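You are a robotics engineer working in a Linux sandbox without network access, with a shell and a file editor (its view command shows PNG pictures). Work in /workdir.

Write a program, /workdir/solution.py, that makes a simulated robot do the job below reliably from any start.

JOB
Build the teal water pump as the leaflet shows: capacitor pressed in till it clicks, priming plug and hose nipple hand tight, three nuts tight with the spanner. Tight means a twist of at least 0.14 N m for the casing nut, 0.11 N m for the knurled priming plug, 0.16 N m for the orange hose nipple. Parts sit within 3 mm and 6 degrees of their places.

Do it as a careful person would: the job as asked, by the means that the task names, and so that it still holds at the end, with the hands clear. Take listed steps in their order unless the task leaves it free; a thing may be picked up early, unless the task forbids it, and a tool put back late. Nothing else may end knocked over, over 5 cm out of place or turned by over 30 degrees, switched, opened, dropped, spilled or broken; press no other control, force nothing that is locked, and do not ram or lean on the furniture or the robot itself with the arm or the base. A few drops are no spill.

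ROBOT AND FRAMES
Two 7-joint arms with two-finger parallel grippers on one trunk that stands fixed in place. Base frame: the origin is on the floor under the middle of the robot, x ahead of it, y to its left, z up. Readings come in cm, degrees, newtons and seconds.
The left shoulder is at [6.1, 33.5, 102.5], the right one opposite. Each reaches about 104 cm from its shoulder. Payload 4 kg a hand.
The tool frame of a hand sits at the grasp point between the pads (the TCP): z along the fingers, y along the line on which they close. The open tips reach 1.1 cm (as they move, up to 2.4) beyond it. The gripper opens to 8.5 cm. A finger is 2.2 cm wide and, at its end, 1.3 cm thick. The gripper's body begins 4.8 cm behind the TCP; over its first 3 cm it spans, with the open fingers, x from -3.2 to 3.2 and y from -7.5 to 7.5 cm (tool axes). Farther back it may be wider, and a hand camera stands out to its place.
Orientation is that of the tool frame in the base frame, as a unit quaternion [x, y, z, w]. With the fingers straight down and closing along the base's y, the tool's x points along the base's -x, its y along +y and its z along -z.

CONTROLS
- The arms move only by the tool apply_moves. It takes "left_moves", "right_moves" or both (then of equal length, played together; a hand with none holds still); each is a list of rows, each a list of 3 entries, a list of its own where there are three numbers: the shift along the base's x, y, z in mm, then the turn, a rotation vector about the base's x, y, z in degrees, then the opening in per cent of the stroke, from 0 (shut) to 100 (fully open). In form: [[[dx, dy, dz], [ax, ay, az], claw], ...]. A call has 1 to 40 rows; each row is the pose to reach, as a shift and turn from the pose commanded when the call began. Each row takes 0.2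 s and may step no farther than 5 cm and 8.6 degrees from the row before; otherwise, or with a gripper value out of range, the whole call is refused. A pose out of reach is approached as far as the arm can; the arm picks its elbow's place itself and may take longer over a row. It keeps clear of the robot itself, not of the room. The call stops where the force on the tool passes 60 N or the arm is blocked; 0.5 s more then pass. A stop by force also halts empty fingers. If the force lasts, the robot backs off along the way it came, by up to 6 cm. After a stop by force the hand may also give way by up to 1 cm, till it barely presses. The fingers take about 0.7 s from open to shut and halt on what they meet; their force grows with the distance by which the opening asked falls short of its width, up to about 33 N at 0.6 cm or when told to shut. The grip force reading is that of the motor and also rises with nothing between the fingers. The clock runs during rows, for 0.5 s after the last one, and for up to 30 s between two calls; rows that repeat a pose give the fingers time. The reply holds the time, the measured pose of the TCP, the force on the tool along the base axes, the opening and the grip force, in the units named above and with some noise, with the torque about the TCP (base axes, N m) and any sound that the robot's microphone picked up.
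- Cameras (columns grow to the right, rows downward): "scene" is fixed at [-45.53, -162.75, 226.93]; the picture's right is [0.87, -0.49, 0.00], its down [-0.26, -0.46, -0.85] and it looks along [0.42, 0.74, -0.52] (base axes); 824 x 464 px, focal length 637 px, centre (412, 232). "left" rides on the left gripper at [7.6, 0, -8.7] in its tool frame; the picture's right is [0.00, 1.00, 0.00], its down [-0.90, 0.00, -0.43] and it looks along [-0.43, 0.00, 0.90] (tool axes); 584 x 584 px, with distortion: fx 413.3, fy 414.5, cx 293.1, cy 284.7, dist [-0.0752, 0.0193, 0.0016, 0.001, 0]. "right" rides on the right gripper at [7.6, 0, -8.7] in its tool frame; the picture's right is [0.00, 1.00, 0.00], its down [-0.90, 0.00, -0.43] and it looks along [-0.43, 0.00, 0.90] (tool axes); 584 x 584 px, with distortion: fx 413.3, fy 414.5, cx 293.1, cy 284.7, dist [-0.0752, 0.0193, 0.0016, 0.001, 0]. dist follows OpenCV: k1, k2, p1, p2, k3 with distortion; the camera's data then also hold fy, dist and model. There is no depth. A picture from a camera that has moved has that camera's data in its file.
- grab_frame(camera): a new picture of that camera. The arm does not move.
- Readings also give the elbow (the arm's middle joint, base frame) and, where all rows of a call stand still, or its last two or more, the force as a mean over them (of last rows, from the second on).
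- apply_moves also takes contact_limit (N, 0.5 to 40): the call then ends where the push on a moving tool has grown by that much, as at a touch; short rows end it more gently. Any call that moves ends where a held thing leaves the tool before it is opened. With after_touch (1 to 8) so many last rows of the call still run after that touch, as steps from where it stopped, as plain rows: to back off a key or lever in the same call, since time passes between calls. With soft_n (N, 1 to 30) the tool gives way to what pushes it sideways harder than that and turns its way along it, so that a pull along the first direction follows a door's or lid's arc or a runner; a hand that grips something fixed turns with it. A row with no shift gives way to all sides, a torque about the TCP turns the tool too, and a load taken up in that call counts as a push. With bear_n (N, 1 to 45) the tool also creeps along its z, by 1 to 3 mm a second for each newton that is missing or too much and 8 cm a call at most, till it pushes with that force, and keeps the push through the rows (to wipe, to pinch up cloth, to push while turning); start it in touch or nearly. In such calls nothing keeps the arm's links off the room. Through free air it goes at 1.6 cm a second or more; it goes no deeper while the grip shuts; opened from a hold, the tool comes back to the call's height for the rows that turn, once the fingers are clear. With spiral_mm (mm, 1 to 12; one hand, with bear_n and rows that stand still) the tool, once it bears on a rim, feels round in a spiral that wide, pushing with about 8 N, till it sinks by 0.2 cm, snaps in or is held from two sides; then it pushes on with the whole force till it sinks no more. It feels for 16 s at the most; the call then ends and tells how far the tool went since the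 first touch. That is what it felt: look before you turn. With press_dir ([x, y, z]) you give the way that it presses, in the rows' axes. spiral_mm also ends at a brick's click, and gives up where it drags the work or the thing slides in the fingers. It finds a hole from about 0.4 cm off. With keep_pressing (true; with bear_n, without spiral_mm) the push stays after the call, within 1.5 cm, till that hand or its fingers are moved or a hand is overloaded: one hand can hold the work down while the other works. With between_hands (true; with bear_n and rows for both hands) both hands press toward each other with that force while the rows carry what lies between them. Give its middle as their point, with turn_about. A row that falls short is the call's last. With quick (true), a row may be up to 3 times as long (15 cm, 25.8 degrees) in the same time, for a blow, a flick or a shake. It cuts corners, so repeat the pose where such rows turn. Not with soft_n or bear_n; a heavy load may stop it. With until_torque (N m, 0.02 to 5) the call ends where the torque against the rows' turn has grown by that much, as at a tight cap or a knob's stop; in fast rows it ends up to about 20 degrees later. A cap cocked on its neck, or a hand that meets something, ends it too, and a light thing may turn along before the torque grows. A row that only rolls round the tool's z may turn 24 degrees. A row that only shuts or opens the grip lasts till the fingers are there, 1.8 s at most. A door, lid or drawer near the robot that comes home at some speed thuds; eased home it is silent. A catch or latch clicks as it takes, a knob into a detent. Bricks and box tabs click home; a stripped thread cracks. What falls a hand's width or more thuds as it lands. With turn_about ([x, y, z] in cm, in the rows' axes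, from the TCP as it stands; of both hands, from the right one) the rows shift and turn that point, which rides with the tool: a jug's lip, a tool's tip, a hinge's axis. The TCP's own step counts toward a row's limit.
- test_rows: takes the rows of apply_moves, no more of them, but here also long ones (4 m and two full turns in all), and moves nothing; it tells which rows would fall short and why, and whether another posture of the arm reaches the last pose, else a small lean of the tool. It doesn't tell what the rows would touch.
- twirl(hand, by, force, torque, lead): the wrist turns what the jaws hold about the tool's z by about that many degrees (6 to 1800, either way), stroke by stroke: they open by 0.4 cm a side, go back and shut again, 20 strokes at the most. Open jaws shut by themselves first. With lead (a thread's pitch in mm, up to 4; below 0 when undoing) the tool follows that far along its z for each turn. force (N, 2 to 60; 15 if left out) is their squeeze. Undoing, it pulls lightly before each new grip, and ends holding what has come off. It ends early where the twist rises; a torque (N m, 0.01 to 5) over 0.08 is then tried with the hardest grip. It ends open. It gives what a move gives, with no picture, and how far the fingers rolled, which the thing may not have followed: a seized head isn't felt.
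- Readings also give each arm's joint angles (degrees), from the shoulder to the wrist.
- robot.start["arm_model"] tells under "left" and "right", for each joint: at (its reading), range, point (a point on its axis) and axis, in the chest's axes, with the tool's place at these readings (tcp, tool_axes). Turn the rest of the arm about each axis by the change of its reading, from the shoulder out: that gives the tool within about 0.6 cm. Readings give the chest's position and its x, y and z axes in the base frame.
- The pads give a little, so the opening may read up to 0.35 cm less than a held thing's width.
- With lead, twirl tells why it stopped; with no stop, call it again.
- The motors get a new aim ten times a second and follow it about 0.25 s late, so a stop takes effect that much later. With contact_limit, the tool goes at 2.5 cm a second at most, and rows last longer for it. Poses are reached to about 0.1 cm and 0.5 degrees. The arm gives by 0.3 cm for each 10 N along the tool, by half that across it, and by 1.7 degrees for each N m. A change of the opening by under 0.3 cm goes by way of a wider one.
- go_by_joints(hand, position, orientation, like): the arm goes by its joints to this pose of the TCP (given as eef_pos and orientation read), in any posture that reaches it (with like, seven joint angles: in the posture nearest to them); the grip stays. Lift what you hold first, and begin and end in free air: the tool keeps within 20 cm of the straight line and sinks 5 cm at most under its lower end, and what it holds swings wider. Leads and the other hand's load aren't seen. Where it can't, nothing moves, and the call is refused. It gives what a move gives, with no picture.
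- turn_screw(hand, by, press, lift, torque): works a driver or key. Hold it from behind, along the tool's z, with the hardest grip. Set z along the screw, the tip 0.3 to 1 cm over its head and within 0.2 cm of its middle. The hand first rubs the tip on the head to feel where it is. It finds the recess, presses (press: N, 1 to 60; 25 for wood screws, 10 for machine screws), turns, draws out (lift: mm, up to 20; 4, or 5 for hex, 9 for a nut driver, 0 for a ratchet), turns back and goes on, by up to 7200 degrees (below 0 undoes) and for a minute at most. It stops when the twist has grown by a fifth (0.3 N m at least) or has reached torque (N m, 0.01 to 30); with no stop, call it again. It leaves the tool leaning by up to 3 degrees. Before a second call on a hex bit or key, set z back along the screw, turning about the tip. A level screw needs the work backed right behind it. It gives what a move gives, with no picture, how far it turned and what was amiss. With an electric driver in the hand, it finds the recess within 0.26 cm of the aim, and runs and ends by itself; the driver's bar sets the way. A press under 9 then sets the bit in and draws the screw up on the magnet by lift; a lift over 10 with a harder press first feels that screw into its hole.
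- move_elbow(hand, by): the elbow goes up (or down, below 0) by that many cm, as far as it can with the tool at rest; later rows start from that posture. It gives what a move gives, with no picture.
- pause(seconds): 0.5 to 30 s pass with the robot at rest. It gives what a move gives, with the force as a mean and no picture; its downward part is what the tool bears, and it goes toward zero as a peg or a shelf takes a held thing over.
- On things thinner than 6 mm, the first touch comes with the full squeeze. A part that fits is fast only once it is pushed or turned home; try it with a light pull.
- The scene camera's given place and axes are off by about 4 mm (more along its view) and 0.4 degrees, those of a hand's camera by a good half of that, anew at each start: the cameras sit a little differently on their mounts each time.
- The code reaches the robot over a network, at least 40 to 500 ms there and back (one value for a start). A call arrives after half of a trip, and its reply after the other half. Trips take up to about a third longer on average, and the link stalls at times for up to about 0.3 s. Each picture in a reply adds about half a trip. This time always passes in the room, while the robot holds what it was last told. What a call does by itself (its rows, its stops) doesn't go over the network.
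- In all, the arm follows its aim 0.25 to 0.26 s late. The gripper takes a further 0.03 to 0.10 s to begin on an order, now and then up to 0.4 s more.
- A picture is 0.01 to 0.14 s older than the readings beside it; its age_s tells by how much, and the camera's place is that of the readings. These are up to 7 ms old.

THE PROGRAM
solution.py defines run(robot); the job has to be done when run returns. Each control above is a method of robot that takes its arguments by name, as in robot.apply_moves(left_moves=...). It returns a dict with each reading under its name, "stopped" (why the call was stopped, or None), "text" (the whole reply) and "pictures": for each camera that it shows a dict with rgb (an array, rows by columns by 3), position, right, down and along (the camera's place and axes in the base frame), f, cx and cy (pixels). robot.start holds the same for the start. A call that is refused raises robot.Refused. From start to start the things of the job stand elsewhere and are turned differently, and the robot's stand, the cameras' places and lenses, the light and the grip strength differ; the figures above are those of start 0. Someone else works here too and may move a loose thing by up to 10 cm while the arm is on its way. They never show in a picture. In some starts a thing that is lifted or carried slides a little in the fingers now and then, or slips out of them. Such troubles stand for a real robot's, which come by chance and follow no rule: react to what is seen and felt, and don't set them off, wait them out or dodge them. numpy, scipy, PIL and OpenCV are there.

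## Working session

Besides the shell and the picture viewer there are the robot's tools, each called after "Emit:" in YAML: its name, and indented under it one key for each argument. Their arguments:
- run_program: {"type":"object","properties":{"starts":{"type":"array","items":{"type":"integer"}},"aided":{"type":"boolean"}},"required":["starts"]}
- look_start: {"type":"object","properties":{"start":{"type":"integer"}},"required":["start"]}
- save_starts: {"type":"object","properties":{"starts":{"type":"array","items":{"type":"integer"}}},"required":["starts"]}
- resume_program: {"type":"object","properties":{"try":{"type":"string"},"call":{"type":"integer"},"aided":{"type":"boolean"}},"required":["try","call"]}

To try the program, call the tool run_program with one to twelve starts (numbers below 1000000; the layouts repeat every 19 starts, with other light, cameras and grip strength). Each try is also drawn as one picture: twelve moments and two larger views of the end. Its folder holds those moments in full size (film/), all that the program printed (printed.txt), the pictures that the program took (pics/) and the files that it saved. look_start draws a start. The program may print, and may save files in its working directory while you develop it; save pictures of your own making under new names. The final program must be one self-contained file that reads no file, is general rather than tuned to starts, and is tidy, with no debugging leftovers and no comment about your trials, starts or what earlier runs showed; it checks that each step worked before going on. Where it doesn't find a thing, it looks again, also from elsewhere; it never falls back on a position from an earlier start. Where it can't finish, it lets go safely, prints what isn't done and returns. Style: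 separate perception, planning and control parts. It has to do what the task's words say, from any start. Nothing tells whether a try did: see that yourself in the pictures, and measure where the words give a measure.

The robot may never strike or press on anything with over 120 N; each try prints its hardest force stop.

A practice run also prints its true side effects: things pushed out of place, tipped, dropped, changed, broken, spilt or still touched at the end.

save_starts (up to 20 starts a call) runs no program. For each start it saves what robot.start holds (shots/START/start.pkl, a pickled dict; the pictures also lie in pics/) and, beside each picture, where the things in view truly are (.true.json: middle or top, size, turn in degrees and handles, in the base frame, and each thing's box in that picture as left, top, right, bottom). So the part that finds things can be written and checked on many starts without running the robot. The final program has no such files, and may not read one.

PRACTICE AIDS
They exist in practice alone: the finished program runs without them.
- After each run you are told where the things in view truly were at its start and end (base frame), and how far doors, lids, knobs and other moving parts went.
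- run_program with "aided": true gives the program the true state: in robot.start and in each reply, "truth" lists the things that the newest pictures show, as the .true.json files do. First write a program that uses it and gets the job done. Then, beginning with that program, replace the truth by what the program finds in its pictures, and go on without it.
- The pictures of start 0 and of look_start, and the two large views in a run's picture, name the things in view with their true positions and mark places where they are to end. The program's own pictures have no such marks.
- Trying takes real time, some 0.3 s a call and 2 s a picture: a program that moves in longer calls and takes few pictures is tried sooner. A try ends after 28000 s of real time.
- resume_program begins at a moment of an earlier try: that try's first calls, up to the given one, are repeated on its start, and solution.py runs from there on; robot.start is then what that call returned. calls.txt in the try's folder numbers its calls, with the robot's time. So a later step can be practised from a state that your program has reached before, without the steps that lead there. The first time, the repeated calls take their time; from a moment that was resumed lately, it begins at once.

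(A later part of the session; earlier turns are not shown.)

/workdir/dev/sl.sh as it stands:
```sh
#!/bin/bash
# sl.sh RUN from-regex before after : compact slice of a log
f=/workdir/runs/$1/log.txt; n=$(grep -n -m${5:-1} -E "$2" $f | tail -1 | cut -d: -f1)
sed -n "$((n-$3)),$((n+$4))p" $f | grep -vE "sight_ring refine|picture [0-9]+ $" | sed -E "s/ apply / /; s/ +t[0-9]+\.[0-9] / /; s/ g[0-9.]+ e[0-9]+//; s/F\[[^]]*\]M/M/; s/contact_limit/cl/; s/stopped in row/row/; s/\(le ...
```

```bash
cd /workdir; W=260 dev/sl.sh 029_start3 "cut short" 9 0; W=260 dev/sl.sh 029_start3 "cut short" 4 0 2; W=260 dev/sl.sh 029_start7 "cut short" 4 0;  W=200 dev/sl.sh 029_start13 "met something beside" 12 22
```

```text
#376 [36] [0.0,0.0,0.0] r0.0 c11 {'quick': True} -> [72.94,30.05,90.32] y-36.1 l0.1 M[0.16,0.22,-0.28] T[0.03,0.01,0.0] w1.3 
#377 [8] [-5.5,-2.4,-0.4] r60.0 c11 {'until_torque': 0.06} -> [72.24,29.74,90.31] y-96.6 l0.2 F[0.3,-5.2,-0.3] T[-0.07,0.04,0.01] w1.3 
#378 [6] [5.5,2.4,0.4] r60.0 c11 {'quick': True} -> [72.91,30.03,90.14] y-36.1 l0.1 M[0.24,-0.08,0.2] T[0.0,-0.01,0.01] w1.3 
#379 [8] [-5.5,-2.4,-0.4] r60.0 c11 {'until_torque': 0.06} -> [72.18,29.7,90.15] y-96.3 l0.3 F[-3.7,-3.1,-0.2] T[-0.14,0.07,0.06] w1.3 
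#380 [6] [5.5,2.4,0.4] r60.0 c11 {'quick': True} -> [72.8,30.11,90.43] y-36.0 l0.3 M[-1.8,-0.83,0.09] T[0.0,0.02,0.04] w1.26 
#381 [8] [-5.5,-2.4,-0.4] r60.0 c11 {'until_torque': 0.06} -> [72.19,29.84,90.41] y-96.0 l0.0 F[-4.5,-2.6,0.0] T[-0.03,0.08,0.03] w1.26 
#382 [6] [5.5,2.4,0.4] r60.0 c11 {'quick': True} -> [72.85,30.06,90.51] y-36.1 l0.3 M[-1.7,-0.86,1.28] T[0.03,0.04,0.01] w1.26 
#383 [8] [-5.5,-2.4,-0.4] r60.0 c11 {'until_torque': 0.06} -> [72.17,29.75,90.53] y-96.0 l0.4 F[-5.0,-1.4,3.3] T[-0.04,0.09,0.05] w1.25 
#384 [6] [5.5,2.4,0.4] r60.0 c11 {'quick': True} -> [72.96,30.01,90.73] y-36.3 l0.1 M[-0.5,-0.95,1.17] T[-0.01,0.0,0.01] w0.83 row 6 : the held thing left the tool; CMD=MEAS
PRINT running down nut 1: a move was cut short

#403 [6] [5.5,2.3,0.4] r60.0 c11 {'quick': True} -> [72.73,30.12,90.26] y-37.1 l0.2 M[1.69,0.73,0.17] T[0.04,-0.04,0.01] w1.31 
#404 [8] [-5.5,-2.3,-0.4] r60.0 c11 {'until_torque': 0.06} -> [72.17,29.9,90.26] y-97.3 l0.2 F[2.6,2.2,-0.1] T[0.0,-0.01,-0.02] w1.32 
#405 [6] [5.5,2.3,0.4] r60.0 c11 {'quick': True} -> [72.64,30.18,90.49] y-36.8 l0.2 M[0.26,-0.45,0.58] T[0.04,0.0,0.03] w1.19 
#406 [8] [-5.5,-2.3,-0.4] r60.0 c11 {'until_torque': 0.06} -> [72.67,30.14,90.63] y-37.1 l0.1 F[-0.1,0.4,1.6] T[-0.02,-0.03,-0.01] w0.79 row 2 : the held thing left the tool; CMD=MEAS
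PRINT running down nut 1: a move was cut short

#448 [6] [-4.9,3.4,0.4] r60.0 c11 {'quick': True} -> [73.57,41.29,90.16] y85.6 l0.1 M[0.29,0.19,0.1] T[-0.03,0.04,0.01] w1.28 
#449 [8] [4.9,-3.4,-0.4] r60.0 c11 {'until_torque': 0.06} -> [74.09,40.96,90.17] y25.3 l0.2 F[-3.2,0.1,1.5] T[0.01,0.07,0.02] w1.28 
#450 [6] [-4.9,3.4,0.4] r60.0 c11 {'quick': True} -> [73.57,41.17,90.47] y85.2 l0.3 M[-0.96,-0.65,0.9] T[-0.02,0.02,-0.03] w1.28 
#451 [8] [4.9,-3.4,-0.4] r60.0 c11 {'until_torque': 0.06} -> [73.86,41.12,90.66] y51.4 l0.3 F[-0.2,-1.2,1.2] T[-0.02,-0.04,0.05] w0.81 row 6 : the held thing left the tool; CMD=MEAS
PRINT running down nut 2: a move was cut short

#509 [2] [-0.9,0.0,-15.3] r1.3 c0 -> [65.05,35.47,92.53] y-3.1 l1.0 F[0.3,0.0,-0.3] T[-0.03,0.02,0.0] w1.26 
#510 [4] [0.0,0.0,-7.5] r0.0 c0 -> [64.93,35.42,91.64] y-3.2 l0.8 M[0.34,-0.09,-0.47] T[-0.01,-0.02,-0.01] w1.26 
#511 [4] [0.2,-0.1,0.3] r0.0 c0 -> [65.02,35.36,91.76] y-3.2 l0.8 M[0.28,-0.34,0.37] T[-0.04,0.02,0.0] w1.26 
#512 [4] [-0.3,0.2,-0.4] r0.0 c0 -> [65.03,35.36,91.77] y-3.2 l0.8 M[0.15,0.15,-0.17] T[0.0,-0.02,0.01] w1.26 
#513 [4] [-0.4,0.2,-0.4] r0.0 c0 -> [64.92,35.41,91.72] y-3.2 l0.8 M[0.17,0.25,-0.05] T[0.03,0.0,0.0] w1.26 
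#514 [4] [0.3,-0.1,-0.1] r0.0 c0 -> [64.92,35.41,91.72] y-3.2 l0.8 M[0.15,0.11,-0.05] T[0.0,0.02,0.05] w1.26  f15.15 f15.15
#515 [18] [-0.0,-0.0,-14.2] r0.0 c0 {'cl': 5} -> [65.0,35.36,90.97] y-3.2 l1.2 F[2.7,-1.0,-0.3] T[-0.06,-0.05,0.03] w1.26 row 11 : the force on the tool changed by as much as was asked; CMD=LINE,as fa f14.40
#516 [2] [0.0,0.0,0.0] r0.0 c26 -> [64.91,35.39,90.99] y-3.2 l1.2 M[0.42,-0.26,-0.12] T[-0.03,-0.01,0.02] w2.19 
#517 [5] [-4.6,-4.5,-7.1] r29.4 c26 {'cl': 6} -> [64.29,34.96,90.34] y26.2 l0.2 F[-2.4,1.1,0.4] T[-0.01,-0.08,-0.06] w2.19 row 5 : the force on the tool changed by as much as was asked; CMD=LINE,as fa
PRINT running down nut 3: the fingers met something beside it
#518 [3] [0.0,0.0,40.0] r0.0 c26 -> [64.27,34.94,94.2] y26.2 l0.2 F[-0.4,-0.1,-0.1] T[-0.01,-0.05,0.0] w2.19 
#519 [1] [-2.1,-0.5,26.9] r0.2 c26 -> [64.19,34.89,96.91] y26.1 l0.1 F[0.0,-0.2,-0.7] T[-0.01,-0.03,0.04] w2.19 
#520 go_by -> [67.92,36.59,98.76] y-31.8 l25.4 F[-0.1,-0.7,0.1] T[0.02,0.01,0.01] w2.19 
#521 [2] [0.0,0.0,0.0] r0.0 c100 -> [67.93,36.59,98.77] y-31.8 l25.4 M[0.05,0.08,0.08] T[-0.02,0.03,0.0] w8.49 
#523 picture 73 T seal [70.6,35.0,88.1] y-156.0 t0; nut [65.0,35.3,88.6] y-93.0 t0
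    overview refine (70.60,34.91,74.07) y-63.7 l0.0 d[ 0.04 -0.02  0.  ] dy0.1 s0.48
    nut_on detect nut (64.99,35.25,88.33) y-2.3 l0.0 s0.68
#524 [2] [0.0,0.0,0.0] r0.0 c26 -> [67.93,36.59,98.77] y-31.8 l25.4 M[0.12,-0.02,-0.21] T[0.01,-0.04,-0.01] w2.22 
#525 go_by -> [64.48,34.97,96.97] y26.2 l0.2 F[0.3,0.3,0.1] T[-0.02,0.01,-0.01] w2.22 
#526 [9] [0.0,0.0,-41.9] r0.0 c26 {'cl': 12} -> [64.52,34.97,92.85] y26.2 l0.2 F[-0.1,0.5,0.1] T[0.0,0.02,0.0] w2.14 
#527 [9] [0.0,0.0,-25.0] r0.0 c26 {'cl': 6} -> [64.51,35.04,90.63] y26.1 l0.7 F[-0.3,-0.4,-0.5] T[0.03,0.02,0.01] w2.19 row 9 : the force on the tool changed by as much as was asked; CMD=LINE,as far a
PRINT running down nut 3: the fingers met something beside it
#528 [3] [0.0,0.0,40.0] r0.0 c26 -> [64.56,34.97,94.53] y26.1 l0.2 F[0.2,-0.5,-0.6] T[0.01,-0.01,-0.01] w2.19 
#529 [1] [0.9,-0.3,23.2] r0.3 c26 -> [64.49,34.87,96.83] y26.1 l0.3 F[0.6,-0.7,-0.8] T[0.01,0.03,-0.01] w2.14 
#530 go_by -> [64.59,44.64,97.02] y-48.5 l28.0 F[-0.1,-0.7,0.7] T[-0.01,0.01,-0.03] w2.19 
#531 [21] [0.0,0.0,-102.5] r0.0 c26 {'cl': 12} -> [64.66,44.62,86.59] y-48.5 l28.0 F[1.0,-0.4,0.3] T[0.0,0.0,0.0] w2.16 
#532 [2] [0.0,0.0,0.0] r0.0 c64 -> [64.67,44.61,86.63] y-48.5 l28.0 M[-0.06,-0.12,-0.12] T[0.01,0.02,0.02] w5.48 
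    sight_pump refine (70.58,34.91,74.07) y-63.7 l0.0 d[-0.02  0.01  0.  ] dy-0.0 s0.17
#535 [4] [0.5,-0.8,102.5] r0.1 c64 -> [64.72,44.54,96.74] y-48.5 l28.0 F[0.6,-0.9,0.1] T[0.0,0.0,0.02] w5.48 
#536 go_by -> [67.47,34.91,103.63] y0.0 l25.5 F[0.3,-0.1,0.0] T[-0.02,0.01,-0.03] w5.48 
```

```bash
cd /workdir; W=330 dev/sl.sh 029_start3 "STEP 15" 0 75 | tail -32;  for k in 1 7 13 3; do grep "twirl" runs/029_start$k/log.txt | sed -E 's/.*\} t/t/; s/ F\[.*T\[/ T[/' | cut -c1-260; done
```

```text
#1429 [4] [0.1,-0.3,0.0] r0.0 c0 -> [70.04,35.67,96.64] y0.0 l1.5 M[-0.15,-0.09,-0.34] T[0.01,-0.01,0.03] w3.32 
#1430 [4] [0.1,-0.3,-0.0] r0.0 c0 -> [70.05,35.67,96.56] y0.0 l1.5 M[-0.22,0.19,-0.33] T[-0.02,0.02,-0.03] w3.32  f18.92 f18.92
#1431 [14] [-0.0,-0.0,-10.7] r0.0 c0 {'cl': 5} -> [70.08,35.55,96.11] y0.0 l1.4 F[-0.6,-1.2,-1.2] T[0.01,0.11,-0.02] w3.32 row 7 : the force on the tool changed by as much as was asked; CMD=LINE,as far along as the tool got f18.47
#1432 [22] [1.2,-1.6,-1.2] r130.0 c0 -> [70.17,35.54,96.04] y-129.9 l1.5 F[0.6,4.5,-0.7] T[-0.05,0.06,-0.02] w3.32 
#1433 [4] [0.0,0.0,1.0] r0.0 c0 -> [70.17,35.54,96.03] y-130.1 l1.7 M[0.44,3.01,-1.31] T[0.01,0.08,0.0] w3.32 
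#1434 [4] [0.0,0.0,1.0] r0.0 c0 -> [70.17,35.54,96.03] y-130.1 l1.7 M[-0.8,2.47,-2.34] T[0.05,0.03,-0.03] w3.32 
#1435 [4] [0.0,0.0,1.0] r0.0 c0 -> [70.18,35.54,96.04] y-130.1 l1.7 M[-0.22,2.49,-5.23] T[0.02,-0.01,-0.02] w3.32 
#1436 [1] [-0.0,-0.0,-1.0] r0.0 c0 -> [70.17,35.54,96.04] y-130.1 l1.7 F[-0.9,3.5,-4.8] T[0.01,0.02,-0.05] w3.32 
#1437 [2] [0.0,0.0,0.0] r0.0 c51 -> [70.17,35.54,96.04] y-130.1 l1.7 M[-0.17,0.34,-0.07] T[-0.03,0.01,-0.03] w4.39 
#1438 [22] [-1.2,1.6,0.0] r130.0 c51 -> [70.1,35.6,96.24] y0.0 l1.5 F[1.2,0.8,-0.2] T[-0.01,0.0,-0.01] w4.39 
#1439 [2] [0.0,0.0,0.0] r0.0 c51 -> [70.1,35.63,96.22] y-0.1 l1.6 M[-0.05,-0.06,0.2] T[-0.04,-0.01,0.04] w4.39 
#1440 [1] [0.2,-1.1,-0.8] r1.5 c51 {'cl': 6} -> [70.01,35.56,96.15] y-0.1 l0.1 F[1.4,-0.2,0.6] T[-0.04,0.0,0.01] w4.39 
#1441 twirl  {'by': 1440,'force': 15,'torque': 0.23,'lead': 1.7000000000000002} -> [70.1,35.51,95.86] y-160.4 l0.6 M[-0.06,-0.03,-0.02] T[0.01,-0.02,-0.01] w4.8 fingers rolled: 880.0 | strokes: 6
#1442 twirl  {'by': 1440,'force': 15,'torque': 0.23,'lead': 1.7000000000000002} -> [70.06,35.5,95.86] y-69.1 l0.4 M[0.1,0.18,0.0] T[-0.01,0.03,-0.02] w4.8 fingers rolled: 73.0 | strokes: 3 | stopped: the twist at the wrist rose to the torque asked for
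#1443 twirl  {'by': 1440,'force': 15,'torque': 0.23,'lead': 1.7000000000000002} -> [70.05,35.51,95.89] y-71.1 l0.4 M[-0.16,0.01,-0.06] T[-0.01,-0.01,-0.02] w4.8 fingers rolled: 1.0 | strokes: 2 | stopped: the twist at the wrist rose to the torque asked for
#1444 [3] [0.0,0.0,40.0] r0.0 c56 -> [69.97,35.6,99.86] y-71.1 l0.4 F[-0.1,-0.6,-0.9] T[0.02,0.01,-0.01] w4.8 
#1445 [1] [-0.8,0.9,17.5] r0.0 c56 -> [69.93,35.68,101.71] y-71.1 l0.2 F[-0.1,0.8,-0.3] T[0.0,0.04,-0.01] w4.8 
#1446 go_by -> [67.45,37.36,103.45] y-33.9 l25.7 F[1.5,-0.5,-0.4] T[0.01,-0.01,0.0] w4.8 
#1447 [2] [0.0,0.0,0.0] r0.0 c100 -> [67.48,37.33,103.42] y-33.9 l25.7 M[0.05,0.14,-0.06] T[0.0,-0.01,0.04] w8.5 
#1449 picture 194 T housing [70.1,37.0,81.4] y178.0 t0; rotor [70.0,35.6,83.7] y-176.0 t0; bearing [70.0,35.6,85.7] y177.0 t0; shield [70.0,34.6,86.1] y178.0 t0; seal [70.0,35.6,88.1] y169.0 t0; impeller [70.0,35.6,89.5] y179.0 t0; casing [69.2,34.5,89.7] y178.0 t0; capacitor [70.3,43.2,81.3] y-178.0 t0; nut [75.0,38.2,87.9] y-8
    overview refine (70.05,35.51,74.09) y-70.1 l0.0 d[-0.02 -0.05  0.  ] dy-2.2 s0.30
#1450 go_by -> [66.92,35.54,108.41] y-0.1 l25.3 F[-0.2,0.1,-0.7] T[0.02,-0.02,0.0] w8.5 
#1452 picture 195 T lead [62.4,-29.2,74.2] yNone tNone
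    find_pump detect pump (70.03,35.56,74.09) y28.4 l0.0 s0.37 | (65.06,32.98,74.09) y30.4 l0.0 s0.08
    find_pump refine (70.03,35.56,74.09) y-91.6 l0.0 d[-0.  0.  0.] dy-0.0 s0.38
#1453 go_by -> [67.83,37.82,103.42] y-45.6 l25.6 F[-0.4,-1.1,-1.3] T[0.01,0.01,0.0] w8.5 
#1454 [2] [0.0,0.0,0.0] r0.0 c100 -> [67.83,37.81,103.41] y-45.6 l25.6 M[-0.1,-0.03,0.11] T[0.01,0.0,0.01] w8.5 
    overview refine (70.02,35.52,74.09) y-91.2 l0.0 d[-0.01 -0.04  0.  ] dy0.4 s0.42
    seen_in refine (70.01,35.53,92.36) y-91.2 l0.1 d[-0.01  0.01  0.33] dy-0.0 s0.84
PRINT The pump is built.
#1457 go_by -> [52.03,29.97,102.06] y-0.3 l0.1 F[0.3,-0.8,-0.5] T[0.01,0.02,-0.04] w8.5 
PRINT rss 426 real 4258 calls 1457 t 2644.1 cpu 141
t2559.6 -> [67.19,31.75,94.47] y-170.2 l0.4 T[0.01,0.02,0.0] w3.22 g0.1 e40 fingers rolled: 890.0 | strokes: 6
t2582.4 -> [67.19,31.76,94.45] y14.3 l0.1 T[0.03,-0.03,-0.03] w3.22 g0.0 e32 fingers rolled: 41.0 | strokes: 2 | stopped: the twist at the wrist rose to the torque asked for
t2594.1 -> [67.2,31.76,94.46] y9.9 l0.1 T[-0.01,0.02,0.02] w3.22 g0.1 e32 fingers rolled: 2.0 | strokes: 2 | stopped: the twist at the wrist rose to the torque asked for
t2750.6 -> [70.23,36.5,95.68] y-160.2 l0.7 T[-0.02,0.02,-0.02] w4.85 g0.2 e40 fingers rolled: 880.0 | strokes: 6
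t2775.0 -> [70.22,36.5,95.71] y17.9 l0.5 T[0.01,0.02,0.02] w4.85 g0.0 e34 fingers rolled: 41.0 | strokes: 2 | stopped: the twist at the wrist rose to the torque asked for
t2787.3 -> [70.22,36.5,95.73] y15.5 l0.6 T[0.01,-0.03,-0.02] w4.85 g0.1 e34 fingers rolled: 2.0 | strokes: 2 | stopped: the twist at the wrist rose to the torque asked for
t1939.8 -> [67.16,31.42,94.33] y-170.8 l0.3 T[-0.02,-0.01,0.0] w3.22 g0.1 e40 fingers rolled: 890.0 | strokes: 6
t1962.1 -> [67.13,31.43,94.35] y16.1 l0.7 T[-0.01,0.0,-0.02] w3.25 g0.1 e32 fingers rolled: 42.0 | strokes: 2 | stopped: the twist at the wrist rose to the torque asked for
t1972.9 -> [67.14,31.44,94.37] y11.9 l0.6 T[0.0,-0.04,0.01] w3.19 g0.1 e32 fingers rolled: 2.0 | strokes: 2 | stopped: the twist at the wrist rose to the torque asked for
t2112.4 -> [70.27,35.98,95.61] y-160.3 l0.4 T[0.03,0.02,-0.02] w4.87 g0.1 e40 fingers rolled: 880.0 | strokes: 6
t2136.2 -> [70.36,36.0,95.66] y17.8 l0.2 T[0.0,0.01,-0.06] w4.87 g0.0 e34 fingers rolled: 41.0 | strokes: 2 | stopped: the twist at the wrist rose to the torque asked for
t2148.4 -> [70.36,36.0,95.69] y14.5 l0.2 T[0.0,0.04,-0.03] w4.87 g0.0 e34 fingers rolled: 1.0 | strokes: 2 | stopped: the twist at the wrist rose to the torque asked for
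t2504.8 -> [67.38,30.24,94.56] y-170.4 l0.5 T[-0.01,0.02,0.01] w3.2 g0.0 e39 fingers rolled: 890.0 | strokes: 6
t2527.4 -> [67.39,30.24,94.54] y17.1 l0.7 T[-0.02,-0.02,0.02] w3.2 g0.0 e31 fingers rolled: 42.0 | strokes: 2 | stopped: the twist at the wrist rose to the torque asked for
t2538.6 -> [67.39,30.24,94.56] y14.3 l0.7 T[0.01,0.01,0.01] w3.2 g0.0 e31 fingers rolled: 2.0 | strokes: 2 | stopped: the twist at the wrist rose to the torque asked for
t2694.3 -> [70.58,34.88,95.67] y-160.2 l0.3 T[-0.03,-0.02,-0.02] w4.85 g0.1 e39 fingers rolled: 880.0 | strokes: 6
t2718.3 -> [70.63,34.91,95.66] y17.9 l0.6 T[0.01,0.0,0.0] w4.89 g0.0 e34 fingers rolled: 41.0 | strokes: 2 | stopped: the twist at the wrist rose to the torque asked for
t2730.3 -> [70.65,34.91,95.69] y16.1 l0.6 T[0.02,-0.01,0.01] w4.89 g0.0 e34 fingers rolled: 2.0 | strokes: 2 | stopped: the twist at the wrist rose to the torque asked for
t2409.8 -> [66.64,31.11,94.48] y179.7 l0.5 T[0.01,0.03,0.01] w3.19 g0.2 e40 fingers rolled: 900.0 | strokes: 6
t2431.9 -> [66.64,31.12,94.49] y14.4 l0.3 T[-0.01,0.0,0.02] w3.19 g0.2 e31 fingers rolled: 31.0 | strokes: 2 | stopped: the twist at the wrist rose to the torque asked for
t2442.6 -> [66.63,31.11,94.5] y11.3 l0.3 T[0.01,0.03,0.0] w3.19 g0.3 e31 fingers rolled: 1.0 | strokes: 2 | stopped: the twist at the wrist rose to the torque asked for
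t2583.8 -> [70.1,35.51,95.86] y-160.4 l0.6 T[0.01,-0.02,-0.01] w4.8 g0.1 e40 fingers rolled: 880.0 | strokes: 6
t2607.9 -> [70.06,35.5,95.86] y-69.1 l0.4 T[-0.01,0.03,-0.02] w4.8 g0.1 e37 fingers rolled: 73.0 | strokes: 3 | stopped: the twist at the wrist rose to the torque asked for
t2619.8 -> [70.05,35.51,95.89] y-71.1 l0.4 T[-0.01,-0.01,-0.02] w4.8 g0.1 e37 fingers rolled: 1.0 | strokes: 2 | stopped: the twist at the wrist rose to the torque asked for
```

```bash
cd /workdir; for k in 1 3 7 13; do sed -n '/^STEP 9/,/^STEP 12/p' runs/029_start$k/log.txt | grep -E "quick|STEP|PRINT" | sed -E 's/.*apply \[([0-9]+)\].*-> \[([^,]*),([^,]*),([^]]*)\].*M\[([^]]*)\].*/\1 \2 \3 \4 \5/' | awk '/STEP|PRINT/{printf "\n%s %s: ",$1,$2; x0=""; next}{if(x0==""){x0=$2;y0=$3}; split($5,f,","); printf "%s%.0f,%.0f,%.0f(%.0f,%.0f,%.0f) ",($1>6?"*":""),100*($2-x0),100*($3-y0),100*($4-90),f[1],f[2],f[3]}'; echo; done; grep -m3 -E "quick" runs/029_start3/calls.txt | cut -c1-400
```

```text
STEP 9: 
PRINT running: *0,0,22(-1,1,0) *-1,0,26(0,0,0) *2,-2,19(-0,0,-0) *1,-3,36(-0,0,0) *2,-3,19(0,0,0) *2,-5,33(0,0,0) *-1,-3,32(-1,-1,0) 4,-5,30(1,0,0) 1,-4,19(0,0,0) 1,-5,27(0,-0,0) 3,-4,25(-1,-0,0) 4,-4,28(0,0,0) 0,-3,22(0,0,-0) 6,-6,26(0,-0,0) 4,-7,26(-0,-0,0) 1,-4,20(0,-0,0) 
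STEP 10: *0,0,27(-2,-0,0) *1,-1,18(-1,-0,-0) *2,6,20(-1,0,0) *3,8,28(-1,0,0) *8,13,26(-2,0,-0) *8,11,25(-0,-0,-0) *8,5,30(0,0,0) 9,-1,24(-1,-1,-0) 10,15,18(0,2,-0) 8,2,26(-0,-1,0) 10,2,32(-1,0,1) 8,-1,35(-1,-1,1) 
STEP 11: *0,0,26(-0,1,0) *-8,-6,21(-0,1,0) *1,-3,26(1,1,1) *-1,-5,29(0,1,1) *-6,-11,24(-1,1,0) *-5,-11,19(-0,0,0) *1,-8,30(-0,0,1) -6,-9,21(0,-0,0) 0,-9,22(0,0,1) -7,-11,27(0,0,1) -6,-10,13(0,0,0) -5,-11,33(-0,0,0) -9,-14,23(0,0,0) 
STEP 12: 

STEP 9: *0,0,47(1,1,0) *5,-4,34(0,-1,0) *4,-6,43(0,0,0) *-1,-1,36(-1,1,0) *1,-6,29(-2,1,-0) *2,-7,34(1,1,1) *10,-13,32(0,0,-0) 7,-15,14(0,-0,0) -4,-7,43(-2,-1,0) 1,-12,51(-2,-1,1) 12,-17,73(-0,-1,1) 
PRINT running: 0,0,20(0,0,-0) -5,4,31(-0,0,0) 2,1,31(-1,-0,0) -2,0,26(2,1,0) -11,6,49(0,-0,1) 
PRINT running: 0,0,28(1,-1,0) 
STEP 10: *0,0,44(-2,-0,1) *3,3,40(-3,0,1) *2,-13,37(-1,-1,1) *1,-13,35(-1,0,2) *5,-3,26(-3,-0,1) *3,-2,34(-0,0,2) *9,-1,40(-0,-0,0) 6,2,28(1,0,-0) 7,7,58(2,0,0) 6,1,46(-2,-0,-0) 7,6,42(2,-0,0) 2,-5,49(2,-0,0) 
STEP 11: *0,0,40(-1,2,1) *0,-2,27(1,1,-0) *11,2,37(-1,2,2) *-2,-3,39(0,1,1) *14,2,38(1,-0,0) *5,0,38(1,-1,1) *4,-1,33(-0,0,2) 5,2,29(0,-0,0) 5,2,32(-1,-0,2) 2,1,31(-0,-0,0) 14,3,34(1,0,0) 6,1,33(1,-1,1) 2,-2,27(-0,-0,0) 5,0,27(0,-0,0) 
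STEP 12: 

STEP 9: *0,0,18(1,1,-0) *-10,6,23(1,1,0) *-9,5,21(0,1,0) *-8,4,28(1,1,0) *2,-5,20(1,1,0) *-4,-5,27(0,0,0) *-5,-6,31(1,0,0) -2,-9,30(1,1,1) -7,-5,29(2,1,0) -3,-8,13(1,1,0) -5,-4,11(0,0,0) -1,-8,28(1,0,0) -4,-9,21(1,1,0) -10,-3,12(-1,0,0) -5,-4,14(0,1,0) 
STEP 10: *0,0,38(-2,0,0) *-1,0,29(-1,-0,0) *-1,-8,25(-2,-0,0) *-1,-5,21(0,-0,-0) *1,4,40(-0,0,1) *2,3,12(-1,-0,-0) *4,8,29(0,0,0) 3,3,33(0,-0,0) 2,-5,36(-1,-1,1) 5,2,27(0,-0,0) 1,10,23(-0,1,-0) 3,3,26(0,-0,0) 1,4,16(0,0,0) 1,-8,47(-1,-1,1) 
PRINT running: 
STEP 11: *0,0,32(-2,1,0) *1,-5,48(-1,2,1) *1,-8,33(-2,1,0) *1,-10,30(-1,0,0) *6,-9,38(1,-1,1) *8,-11,31(-1,1,1) *7,-12,32(0,0,0) -1,-13,35(-0,0,0) 2,-14,48(-0,-0,2) 2,-13,35(-1,0,1) 7,-11,32(-1,0,0) 3,-12,28(-0,-0,0) 8,-12,27(0,-0,-0) 1,-13,26(-1,0,1) 7,-11,32(-1,0,-0) 
STEP 12: 

STEP 9: 
PRINT running: 
PRINT running: *0,0,32(1,1,0) *7,-7,26(2,2,0) *-5,1,13(-0,2,-0) *2,-1,18(1,1,-0) *7,-4,6(-1,0,0) *4,-5,18(1,1,-0) *7,-8,26(1,1,0) 4,-9,29(2,1,-0) 8,-10,24(1,1,1) -3,-4,27(0,1,-0) 3,-7,23(1,1,-0) 1,-7,27(1,1,-0) 7,-14,36(1,1,1) -2,-9,20(1,1,0) 11,-17,31(1,1,0) 0,-10,22(-0,1,0) 
STEP 10: *0,0,32(0,-0,1) *3,-1,15(-2,0,1) *1,-4,31(-2,-0,1) *3,4,18(-0,-0,-0) *2,5,31(-1,0,0) *2,2,31(-1,0,1) *3,0,28(-0,-0,0) 4,4,25(-2,0,-0) 3,10,23(1,1,-0) 1,-11,36(-1,-1,1) 1,-3,25(-1,-0,-0) 3,-5,39(-2,-0,1) 4,-3,21(-1,0,-0) 5,1,40(-0,0,1) 
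STEP 11: 
PRINT running: 
PRINT running: 
PRINT running: *0,0,24(-0,0,0) *7,3,29(0,1,0) *2,-3,18(-0,0,0) *-3,-8,20(-1,1,0) *7,-7,15(-1,1,0) *5,-6,25(-0,-0,-0) *-2,-10,30(-1,0,1) 9,-10,19(-0,0,0) 4,-11,28(0,-0,1) -8,-13,16(-1,-1,0) 9,-6,22(-1,-0,0) -3,-11,28(0,-1,-0) 13,-7,28(1,0,0) -1,-10,19(1,-1,-0) -1,-11,20(0,-0,-0) 
STEP 12: 
```

```bash
cd /workdir; ls; wc -l dev/src/*; cat dev/build.sh; cat dev/e.py
```

```text
__pycache__
dev
pics
runs
shots
solution.py
start0
  128 dev/src/10_head.py
  203 dev/src/20_parts.py
  452 dev/src/30_percept.py
  395 dev/src/40_plan.py
  144 dev/src/50_arm.py
  779 dev/src/60_job.py
 2101 total
#!/bin/bash
# build.sh final | build.sh [extra.py]
cd /workdir
if [ "$1" = final ]; then cat dev/src/*.py > solution.py; else cat dev/src/*.py dev/hooks.py $1 > solution.py; fi
python3 -m py_compile solution.py
T=(62,8); FL=(70,8,-28)
PLANS={
 2:[(NUT,'rise'),(CAPACITOR,T),(SPANNER,'rise'),(PLUG,T),(GASKET,'transit'),(ROTOR,'rise'),(NIPPLE,T),(SEAL,'transit')],
 5:[(NIPPLE,T),(SPANNER,'rise'),(IMPELLER,FL),(NUT,'rise'),(CAPACITOR,'rise'),(CASING,'rise'),(ROTOR,(62,13)),(BEARING,'transit')],
 9:[(ROTOR,(62,13)),(GASKET,'rise'),(NUT,'transit'),(PLUG,T),(SPANNER,'transit'),(IMPELLER,'rise'),(CAPACITOR,FL),(SHIELD,'rise')],
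 10:[(PLUG,FL),(NUT,'rise'),(SHIELD,'transit'),(CAPACITOR,'transit'),(SPANNER,'rise'),(NIPPLE,'rise'),(IMPELLER,FL),(ROTOR,'rise')],
 12:[(IMPELLER,FL),(CAPACITOR,'rise'),(NUT,T),(GASKET,'rise'),(NIPPLE,FL),(ROTOR,'rise'),(SEAL,'rise'),(SPANNER,'rise')],
 15:[(CAPACITOR,T),(BEARING,'rise'),(NIPPLE,'transit'),(ROTOR,'rise'),(NUT,'rise'),(CASING,'transit'),(PLUG,'transit'),(GASKET,'transit')],
}
def body(robot):
    k=which_start(robot); log('START',k)
    if k in PLANS: drills(robot,PLANS[k],k)
    else: _run(robot)
DEV['body']=body
```

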